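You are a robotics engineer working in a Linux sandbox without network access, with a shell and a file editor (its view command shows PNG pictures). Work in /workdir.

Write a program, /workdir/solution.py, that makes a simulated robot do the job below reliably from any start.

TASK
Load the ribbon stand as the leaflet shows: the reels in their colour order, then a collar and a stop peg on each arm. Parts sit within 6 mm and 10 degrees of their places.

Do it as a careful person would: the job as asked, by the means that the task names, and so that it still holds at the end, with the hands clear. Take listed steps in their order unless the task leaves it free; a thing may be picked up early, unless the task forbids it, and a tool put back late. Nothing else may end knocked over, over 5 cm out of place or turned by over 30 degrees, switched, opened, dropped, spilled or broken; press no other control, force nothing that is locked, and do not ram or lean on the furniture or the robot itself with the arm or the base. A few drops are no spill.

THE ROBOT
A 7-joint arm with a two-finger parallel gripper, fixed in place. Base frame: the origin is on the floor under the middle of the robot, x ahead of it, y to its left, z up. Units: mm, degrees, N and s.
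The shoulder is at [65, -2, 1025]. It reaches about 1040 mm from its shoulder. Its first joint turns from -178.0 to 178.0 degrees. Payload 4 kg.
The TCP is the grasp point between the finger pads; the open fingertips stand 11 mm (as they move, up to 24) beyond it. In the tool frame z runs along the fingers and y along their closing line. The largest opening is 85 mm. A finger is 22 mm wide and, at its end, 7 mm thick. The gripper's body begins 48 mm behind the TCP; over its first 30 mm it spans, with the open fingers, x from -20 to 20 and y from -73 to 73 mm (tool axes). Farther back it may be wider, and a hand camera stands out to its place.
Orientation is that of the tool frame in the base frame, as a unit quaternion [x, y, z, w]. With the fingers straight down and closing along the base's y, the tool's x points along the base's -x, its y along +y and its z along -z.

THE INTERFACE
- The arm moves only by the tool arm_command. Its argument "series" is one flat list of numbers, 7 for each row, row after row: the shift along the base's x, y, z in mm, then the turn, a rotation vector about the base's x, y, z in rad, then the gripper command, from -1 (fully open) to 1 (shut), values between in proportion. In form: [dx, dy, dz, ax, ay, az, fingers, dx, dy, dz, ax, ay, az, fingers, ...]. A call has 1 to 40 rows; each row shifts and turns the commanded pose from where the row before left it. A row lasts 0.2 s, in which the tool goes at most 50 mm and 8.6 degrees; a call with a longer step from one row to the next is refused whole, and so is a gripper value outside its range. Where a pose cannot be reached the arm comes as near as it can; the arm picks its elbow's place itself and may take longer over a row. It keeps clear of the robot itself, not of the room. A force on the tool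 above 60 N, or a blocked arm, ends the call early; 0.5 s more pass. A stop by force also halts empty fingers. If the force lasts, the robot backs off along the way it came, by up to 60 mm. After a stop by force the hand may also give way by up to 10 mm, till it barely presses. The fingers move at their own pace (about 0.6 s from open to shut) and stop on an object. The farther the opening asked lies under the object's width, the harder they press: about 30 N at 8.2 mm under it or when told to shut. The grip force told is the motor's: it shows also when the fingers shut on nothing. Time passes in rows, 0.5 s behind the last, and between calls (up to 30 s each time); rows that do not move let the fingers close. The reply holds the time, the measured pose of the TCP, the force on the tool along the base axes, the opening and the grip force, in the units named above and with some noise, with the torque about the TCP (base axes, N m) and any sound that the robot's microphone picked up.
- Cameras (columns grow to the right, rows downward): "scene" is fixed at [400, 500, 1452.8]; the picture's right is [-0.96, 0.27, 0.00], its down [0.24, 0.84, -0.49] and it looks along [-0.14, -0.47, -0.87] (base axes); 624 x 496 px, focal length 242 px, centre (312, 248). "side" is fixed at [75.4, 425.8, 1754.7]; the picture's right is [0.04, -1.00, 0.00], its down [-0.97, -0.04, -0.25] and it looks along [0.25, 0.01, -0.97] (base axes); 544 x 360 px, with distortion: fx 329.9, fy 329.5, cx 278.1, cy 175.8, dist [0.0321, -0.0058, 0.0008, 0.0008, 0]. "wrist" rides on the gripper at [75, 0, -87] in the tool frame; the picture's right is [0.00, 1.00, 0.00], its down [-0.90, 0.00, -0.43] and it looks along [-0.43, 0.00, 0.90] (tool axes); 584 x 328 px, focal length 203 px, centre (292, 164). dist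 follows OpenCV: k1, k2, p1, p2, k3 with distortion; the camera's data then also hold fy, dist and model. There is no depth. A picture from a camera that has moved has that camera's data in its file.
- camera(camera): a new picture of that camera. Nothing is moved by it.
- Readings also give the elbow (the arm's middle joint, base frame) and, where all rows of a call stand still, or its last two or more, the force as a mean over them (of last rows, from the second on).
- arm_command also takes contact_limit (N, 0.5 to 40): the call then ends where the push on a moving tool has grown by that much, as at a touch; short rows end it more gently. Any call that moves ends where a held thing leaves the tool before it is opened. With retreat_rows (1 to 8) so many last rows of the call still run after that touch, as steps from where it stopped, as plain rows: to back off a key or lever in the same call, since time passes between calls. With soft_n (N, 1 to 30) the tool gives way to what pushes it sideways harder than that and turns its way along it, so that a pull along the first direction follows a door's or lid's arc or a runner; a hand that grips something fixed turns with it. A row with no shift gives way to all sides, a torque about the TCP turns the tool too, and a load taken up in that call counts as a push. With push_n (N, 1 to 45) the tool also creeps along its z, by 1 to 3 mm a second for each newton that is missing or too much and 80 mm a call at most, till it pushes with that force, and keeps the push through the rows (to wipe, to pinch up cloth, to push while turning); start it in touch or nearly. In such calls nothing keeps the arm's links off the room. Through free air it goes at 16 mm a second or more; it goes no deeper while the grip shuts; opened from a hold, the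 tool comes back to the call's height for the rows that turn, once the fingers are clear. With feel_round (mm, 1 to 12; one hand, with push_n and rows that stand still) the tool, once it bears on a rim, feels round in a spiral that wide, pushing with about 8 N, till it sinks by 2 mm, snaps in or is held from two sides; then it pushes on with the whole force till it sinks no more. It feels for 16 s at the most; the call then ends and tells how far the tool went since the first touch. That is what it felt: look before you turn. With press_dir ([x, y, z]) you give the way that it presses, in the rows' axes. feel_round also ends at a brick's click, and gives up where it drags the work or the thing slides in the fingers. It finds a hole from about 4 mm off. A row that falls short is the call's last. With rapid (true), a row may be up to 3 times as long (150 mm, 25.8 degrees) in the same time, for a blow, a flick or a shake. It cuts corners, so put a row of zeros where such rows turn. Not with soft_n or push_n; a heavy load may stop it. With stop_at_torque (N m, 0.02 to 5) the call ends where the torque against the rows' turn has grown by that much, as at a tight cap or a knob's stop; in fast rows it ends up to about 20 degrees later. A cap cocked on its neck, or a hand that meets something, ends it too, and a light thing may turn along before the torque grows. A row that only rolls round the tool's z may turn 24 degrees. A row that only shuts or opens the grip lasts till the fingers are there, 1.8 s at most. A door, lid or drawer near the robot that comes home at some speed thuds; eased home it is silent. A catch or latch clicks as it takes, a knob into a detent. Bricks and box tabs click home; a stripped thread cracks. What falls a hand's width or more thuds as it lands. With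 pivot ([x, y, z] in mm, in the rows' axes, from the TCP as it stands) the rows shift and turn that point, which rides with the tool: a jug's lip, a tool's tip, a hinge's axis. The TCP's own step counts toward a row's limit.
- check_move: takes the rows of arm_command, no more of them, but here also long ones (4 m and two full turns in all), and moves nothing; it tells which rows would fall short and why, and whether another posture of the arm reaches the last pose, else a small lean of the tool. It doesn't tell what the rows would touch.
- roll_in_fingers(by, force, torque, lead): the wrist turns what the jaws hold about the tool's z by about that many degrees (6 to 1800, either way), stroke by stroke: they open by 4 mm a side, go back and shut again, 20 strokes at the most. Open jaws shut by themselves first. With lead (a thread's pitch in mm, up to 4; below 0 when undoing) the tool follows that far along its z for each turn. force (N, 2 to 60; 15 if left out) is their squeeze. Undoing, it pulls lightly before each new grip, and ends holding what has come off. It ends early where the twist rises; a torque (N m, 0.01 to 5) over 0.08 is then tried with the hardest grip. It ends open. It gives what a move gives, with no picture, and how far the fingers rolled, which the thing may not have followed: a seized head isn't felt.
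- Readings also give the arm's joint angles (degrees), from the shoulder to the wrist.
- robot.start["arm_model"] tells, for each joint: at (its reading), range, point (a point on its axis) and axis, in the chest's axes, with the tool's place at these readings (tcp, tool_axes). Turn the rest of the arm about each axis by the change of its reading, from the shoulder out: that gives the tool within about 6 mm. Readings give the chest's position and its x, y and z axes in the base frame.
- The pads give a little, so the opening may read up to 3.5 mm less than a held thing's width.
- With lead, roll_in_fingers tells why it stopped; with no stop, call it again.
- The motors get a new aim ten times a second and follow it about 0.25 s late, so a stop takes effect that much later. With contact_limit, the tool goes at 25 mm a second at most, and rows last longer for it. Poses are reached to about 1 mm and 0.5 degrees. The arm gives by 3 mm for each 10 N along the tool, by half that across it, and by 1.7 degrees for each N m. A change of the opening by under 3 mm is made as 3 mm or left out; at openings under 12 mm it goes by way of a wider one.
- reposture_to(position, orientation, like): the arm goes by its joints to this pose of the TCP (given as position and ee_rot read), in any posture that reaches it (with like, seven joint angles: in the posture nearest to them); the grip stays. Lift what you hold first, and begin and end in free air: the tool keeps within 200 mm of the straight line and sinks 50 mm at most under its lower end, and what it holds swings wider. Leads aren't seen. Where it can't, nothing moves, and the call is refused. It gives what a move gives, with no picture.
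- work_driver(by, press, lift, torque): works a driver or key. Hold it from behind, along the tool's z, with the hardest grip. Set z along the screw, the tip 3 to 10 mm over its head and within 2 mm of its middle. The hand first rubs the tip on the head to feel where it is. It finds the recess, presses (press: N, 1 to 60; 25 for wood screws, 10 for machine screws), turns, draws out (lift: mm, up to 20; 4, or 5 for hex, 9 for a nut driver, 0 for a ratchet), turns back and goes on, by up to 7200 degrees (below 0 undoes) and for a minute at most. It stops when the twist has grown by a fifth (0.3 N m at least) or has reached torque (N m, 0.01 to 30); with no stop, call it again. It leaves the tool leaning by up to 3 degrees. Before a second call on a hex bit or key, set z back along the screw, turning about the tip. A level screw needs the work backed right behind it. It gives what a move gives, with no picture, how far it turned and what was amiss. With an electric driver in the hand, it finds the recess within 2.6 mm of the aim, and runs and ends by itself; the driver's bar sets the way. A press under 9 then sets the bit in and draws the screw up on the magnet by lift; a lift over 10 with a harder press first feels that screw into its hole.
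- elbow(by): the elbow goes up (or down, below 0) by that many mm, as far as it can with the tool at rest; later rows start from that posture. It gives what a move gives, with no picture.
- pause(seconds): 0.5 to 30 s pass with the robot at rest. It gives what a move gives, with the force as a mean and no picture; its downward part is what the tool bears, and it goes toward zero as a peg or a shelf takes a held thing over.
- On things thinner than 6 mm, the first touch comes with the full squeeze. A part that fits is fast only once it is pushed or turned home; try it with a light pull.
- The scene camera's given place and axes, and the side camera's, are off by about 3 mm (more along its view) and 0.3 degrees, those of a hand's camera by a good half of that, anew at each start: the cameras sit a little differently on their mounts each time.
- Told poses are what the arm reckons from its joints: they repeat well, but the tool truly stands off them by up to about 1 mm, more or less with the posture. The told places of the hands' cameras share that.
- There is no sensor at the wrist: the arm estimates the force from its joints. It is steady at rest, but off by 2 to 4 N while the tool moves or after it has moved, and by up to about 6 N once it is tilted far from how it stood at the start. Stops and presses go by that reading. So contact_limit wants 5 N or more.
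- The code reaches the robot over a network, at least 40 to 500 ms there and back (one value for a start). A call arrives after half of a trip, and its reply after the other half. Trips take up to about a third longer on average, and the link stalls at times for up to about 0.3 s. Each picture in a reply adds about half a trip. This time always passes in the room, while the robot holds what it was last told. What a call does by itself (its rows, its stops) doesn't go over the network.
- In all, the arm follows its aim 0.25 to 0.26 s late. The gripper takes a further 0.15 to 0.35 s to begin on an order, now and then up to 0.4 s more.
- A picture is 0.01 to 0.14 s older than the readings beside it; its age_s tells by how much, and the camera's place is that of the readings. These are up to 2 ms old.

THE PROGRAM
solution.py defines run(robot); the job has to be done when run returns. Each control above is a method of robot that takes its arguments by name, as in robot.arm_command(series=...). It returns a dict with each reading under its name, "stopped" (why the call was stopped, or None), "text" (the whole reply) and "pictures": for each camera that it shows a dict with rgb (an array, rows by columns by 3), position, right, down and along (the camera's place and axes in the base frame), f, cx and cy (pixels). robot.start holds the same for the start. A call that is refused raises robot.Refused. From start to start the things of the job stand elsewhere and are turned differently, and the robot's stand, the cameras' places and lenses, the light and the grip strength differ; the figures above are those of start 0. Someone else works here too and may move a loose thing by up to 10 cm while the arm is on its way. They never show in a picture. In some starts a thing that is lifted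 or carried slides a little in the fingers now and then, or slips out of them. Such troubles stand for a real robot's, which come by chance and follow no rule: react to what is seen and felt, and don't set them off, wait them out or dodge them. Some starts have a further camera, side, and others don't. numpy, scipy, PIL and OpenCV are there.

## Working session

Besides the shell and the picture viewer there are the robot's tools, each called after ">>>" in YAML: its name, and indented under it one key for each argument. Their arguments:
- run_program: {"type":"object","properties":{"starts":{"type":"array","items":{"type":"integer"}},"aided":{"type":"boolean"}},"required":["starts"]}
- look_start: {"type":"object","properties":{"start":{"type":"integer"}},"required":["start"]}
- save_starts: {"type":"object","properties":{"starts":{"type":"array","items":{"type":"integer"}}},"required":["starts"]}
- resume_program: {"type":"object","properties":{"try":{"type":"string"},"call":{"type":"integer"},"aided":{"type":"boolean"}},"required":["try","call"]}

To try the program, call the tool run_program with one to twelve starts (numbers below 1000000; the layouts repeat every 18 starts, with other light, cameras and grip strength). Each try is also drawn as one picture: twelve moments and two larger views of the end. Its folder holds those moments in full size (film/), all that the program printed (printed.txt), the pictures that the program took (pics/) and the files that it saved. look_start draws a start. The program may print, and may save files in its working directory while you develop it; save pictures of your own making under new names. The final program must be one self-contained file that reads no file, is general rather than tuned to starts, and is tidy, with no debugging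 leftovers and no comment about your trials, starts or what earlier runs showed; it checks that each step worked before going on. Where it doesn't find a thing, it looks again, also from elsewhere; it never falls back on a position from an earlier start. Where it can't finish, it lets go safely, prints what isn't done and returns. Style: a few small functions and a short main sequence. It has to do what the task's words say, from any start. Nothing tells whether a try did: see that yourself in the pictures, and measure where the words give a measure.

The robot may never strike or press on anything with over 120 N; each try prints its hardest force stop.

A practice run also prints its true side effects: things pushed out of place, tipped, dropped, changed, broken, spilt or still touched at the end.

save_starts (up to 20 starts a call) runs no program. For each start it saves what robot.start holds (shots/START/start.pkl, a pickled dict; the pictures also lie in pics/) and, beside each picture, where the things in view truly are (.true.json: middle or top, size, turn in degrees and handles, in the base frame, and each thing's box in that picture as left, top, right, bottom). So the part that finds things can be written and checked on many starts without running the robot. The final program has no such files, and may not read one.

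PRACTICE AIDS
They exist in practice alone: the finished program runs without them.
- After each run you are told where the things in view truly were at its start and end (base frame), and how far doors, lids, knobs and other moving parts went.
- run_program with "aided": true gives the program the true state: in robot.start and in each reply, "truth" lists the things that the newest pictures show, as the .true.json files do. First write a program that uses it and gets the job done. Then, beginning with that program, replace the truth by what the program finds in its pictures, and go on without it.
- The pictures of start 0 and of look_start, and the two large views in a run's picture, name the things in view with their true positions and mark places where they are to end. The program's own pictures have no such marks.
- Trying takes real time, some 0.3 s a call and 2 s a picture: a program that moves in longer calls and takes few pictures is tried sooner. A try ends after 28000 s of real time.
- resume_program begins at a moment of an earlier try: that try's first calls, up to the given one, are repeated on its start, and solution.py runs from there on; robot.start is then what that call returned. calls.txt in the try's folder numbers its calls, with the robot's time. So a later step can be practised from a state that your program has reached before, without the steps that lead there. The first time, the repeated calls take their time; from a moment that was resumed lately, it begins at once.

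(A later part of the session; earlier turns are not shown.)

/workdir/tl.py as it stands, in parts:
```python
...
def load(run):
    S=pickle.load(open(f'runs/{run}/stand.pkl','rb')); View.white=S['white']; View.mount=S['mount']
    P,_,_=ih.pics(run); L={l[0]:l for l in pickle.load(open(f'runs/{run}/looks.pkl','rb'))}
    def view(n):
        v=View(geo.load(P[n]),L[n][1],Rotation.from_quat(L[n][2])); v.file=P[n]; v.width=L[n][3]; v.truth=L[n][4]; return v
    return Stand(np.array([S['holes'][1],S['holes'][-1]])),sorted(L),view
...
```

View /workdir/v/a.png

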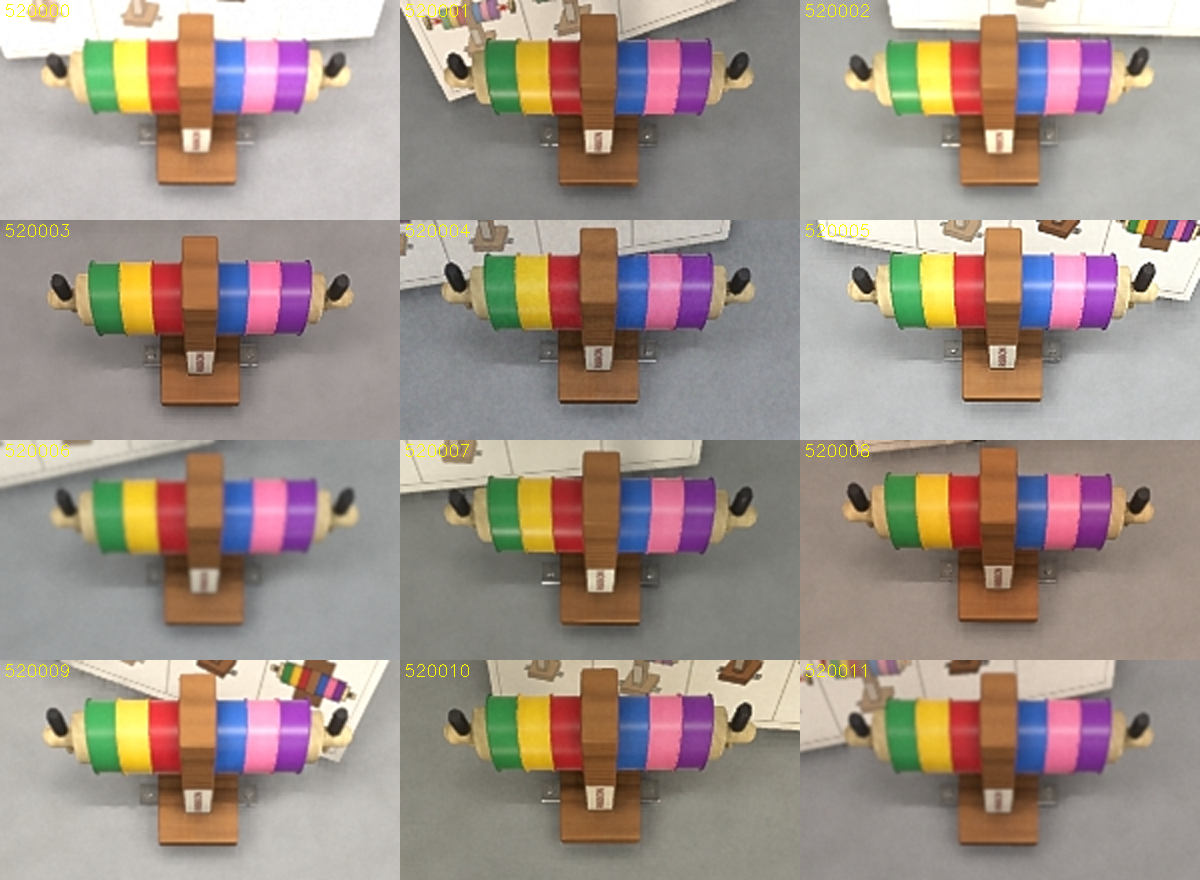

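View /workdir/runs/053_start520011/film.png

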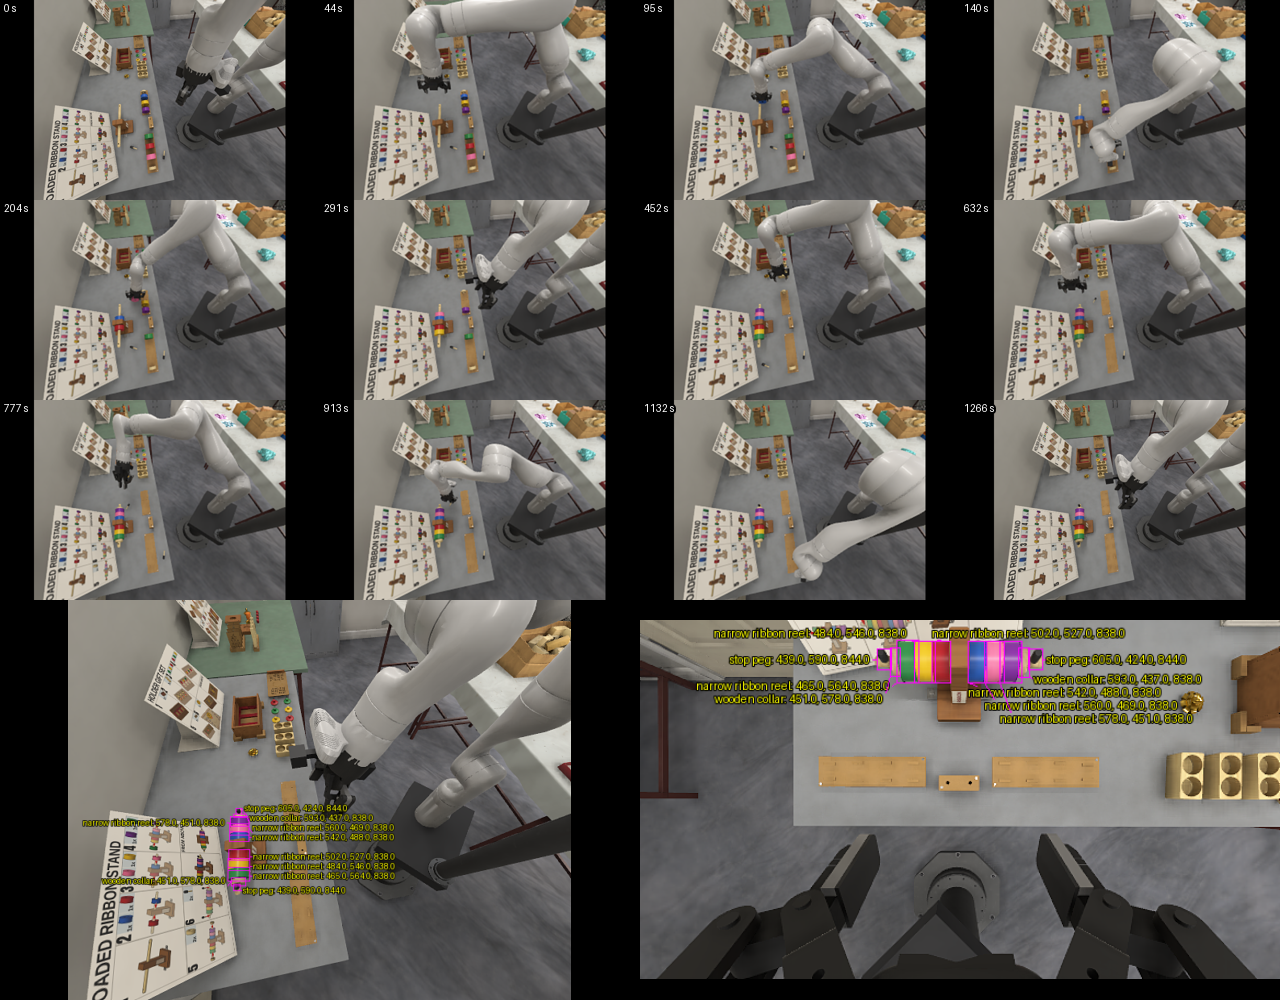

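```bash
cd /workdir && sed -n '168,178p' runs/053_start520003/calls.txt; python3 - <<'E'
import glob,cv2,numpy as np
ev=[('520003',174),('520003',357),('520003',379),('520004',322),('520005',368),('520008',183),('520008',322),('520008',430),('520010',400),('520011',210),('520011',363),('520011',431),('520011',495)]
rows=[]
for s,n in ev:
    d='runs/053_start'+s
    L=[l.split() for l in open(d+'/calls.txt') if l.split() and l.split()[0].isdigit()]
    calls=[int(l[0]) for l in L if l[-1]=='camera']
    pics=sorted(glob.glob(d+'/pics/*_wrist.png'),key=lambda f:int(f.split('/')[-1].split('_')[0])); P=dict(zip(calls,pics[len(pics)-len(calls):]))
    b=[c for c in calls if c<n]; a=min(c for c in calls if c>n)
    import json
    pre=max(c for c in b if json.load(open(P[c][:-3]+'json'))['position'][2]>1180)
    ims=[]
    for c in (pre,a):
        im=cv2.imread(P[c])[0:200,120:464].copy(); cv2.putText(im,f'{s} {c}',(4,14),0,0.5,(0,255,255)); ims.append(im)
    rows.append(np.hstack(ims)); print(s,n,'calls since last picture',n-b[-1])
rows.append(rows[0]*0)
cv2.imwrite('v/a.png',np.vstack([np.hstack(rows[i:i+2]) for i in range(0,14,2)]))
E
```

```text
168 322.6 s arm_command
169 323.7 s arm_command
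170 326.8 s arm_command
171 328.7 s arm_command
172 331.6 s arm_command
173 333.7 s arm_command
174 334.9 s pause
175 339.1 s arm_command
176 340.4 s arm_command
177 341.6 s arm_command
178 342.6 s arm_command
520003 174 calls since last picture 9
520003 357 calls since last picture 13
520003 379 calls since last picture 3
520004 322 calls since last picture 2
520005 368 calls since last picture 5
520008 183 calls since last picture 9
520008 322 calls since last picture 5
520008 430 calls since last picture 7
520010 400 calls since last picture 6
520011 210 calls since last picture 9
520011 363 calls since last picture 11
520011 431 calls since last picture 9
520011 495 calls since last picture 9
```

View /workdir/v/a.png

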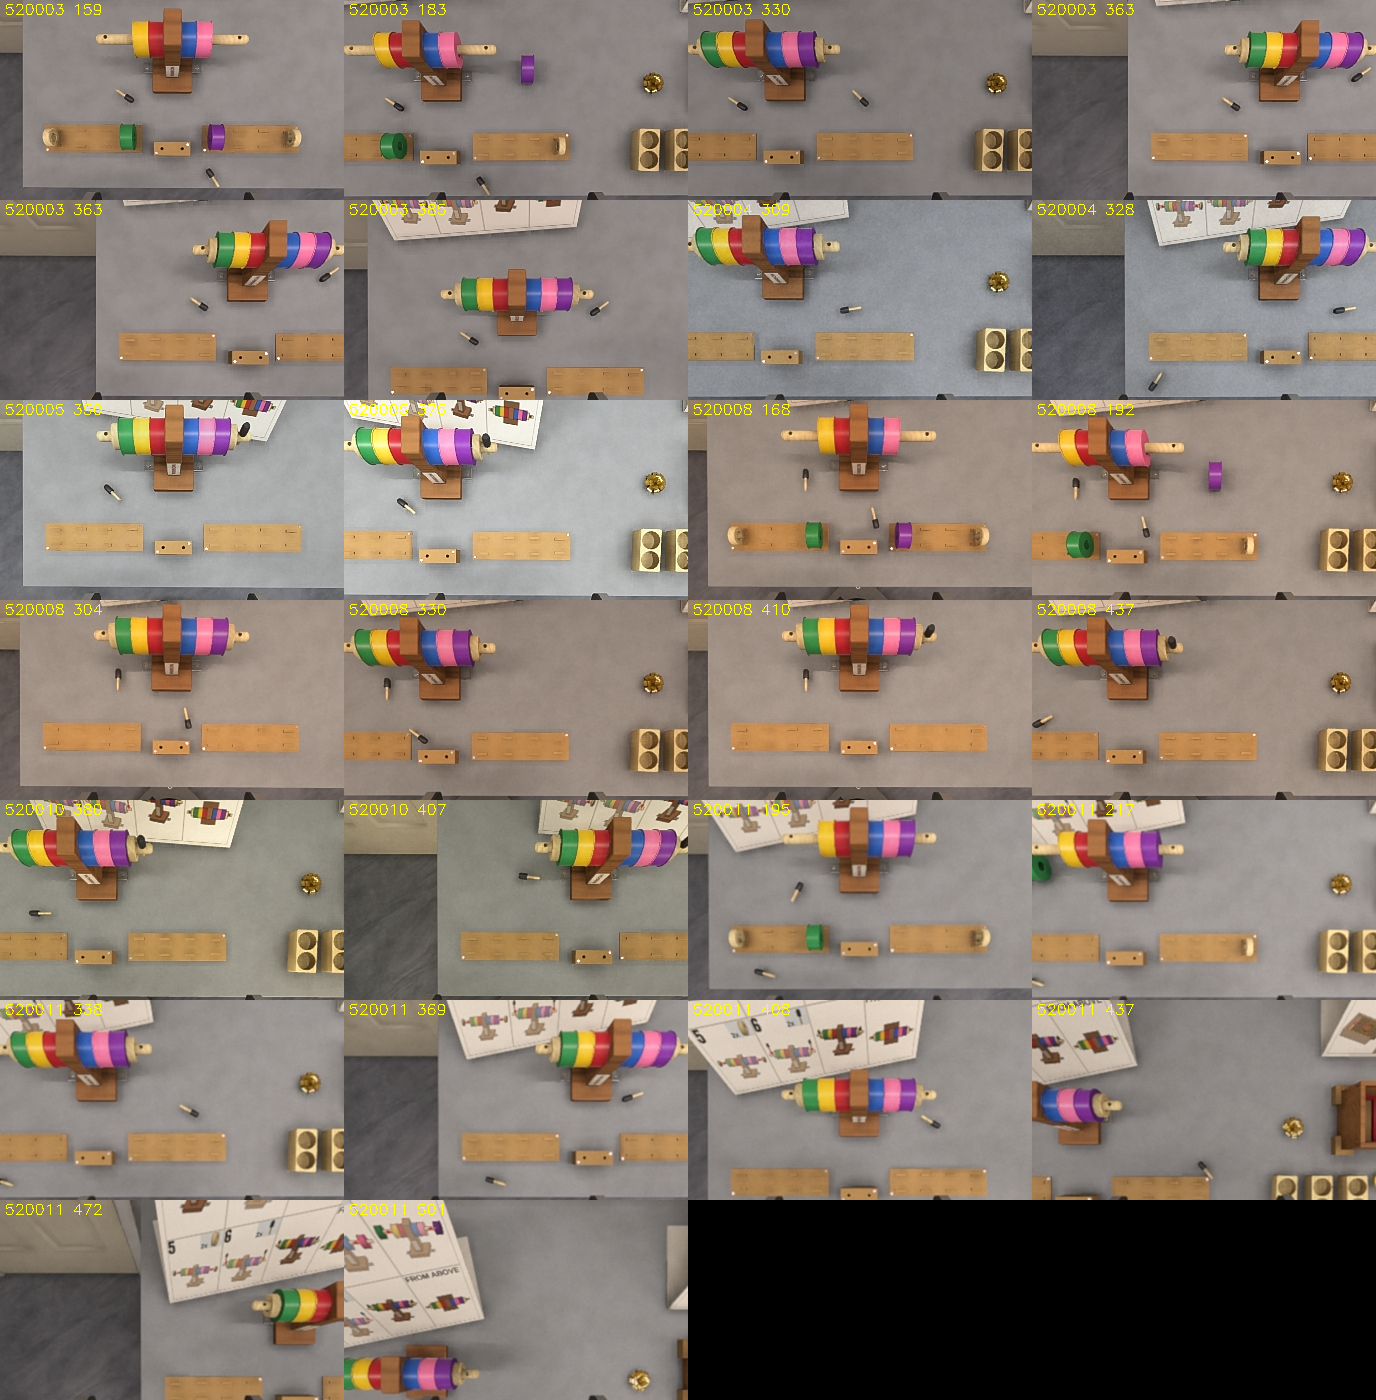

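```bash
cd /workdir && cmp solution.py runs/053_start520011/solution.py && echo same; python3 -m pyflakes solution.py 2>&1 | head -3; grep -nE "#" solution.py | grep -iE "start [0-9]|trial|run [0-9]|debug|todo"; grep -nE "^(import|from) " solution.py; for d in $(ls -d runs/00[1-3]_* | head -5); do echo $d $(wc -l < $d/solution.py) $(grep -c truth $d/solution.py) $(wc -l < $d/calls.txt); done
```

```text
same
python3.13: No module named pyflakes
5:from contextlib import suppress
6:from itertools import chain, combinations, product
8:import cv2
9:import numpy as np
10:from scipy.ndimage import map_coordinates
11:from scipy.optimize import least_squares
12:from scipy.spatial.transform import Rotation
runs/002_start1
runs/003_start0 54 0 34
bash: runs/002_start1/solution.py: No such file or directory
grep: runs/002_start1/solution.py: No such file or directory
bash: runs/002_start1/calls.txt: No such file or directory
```

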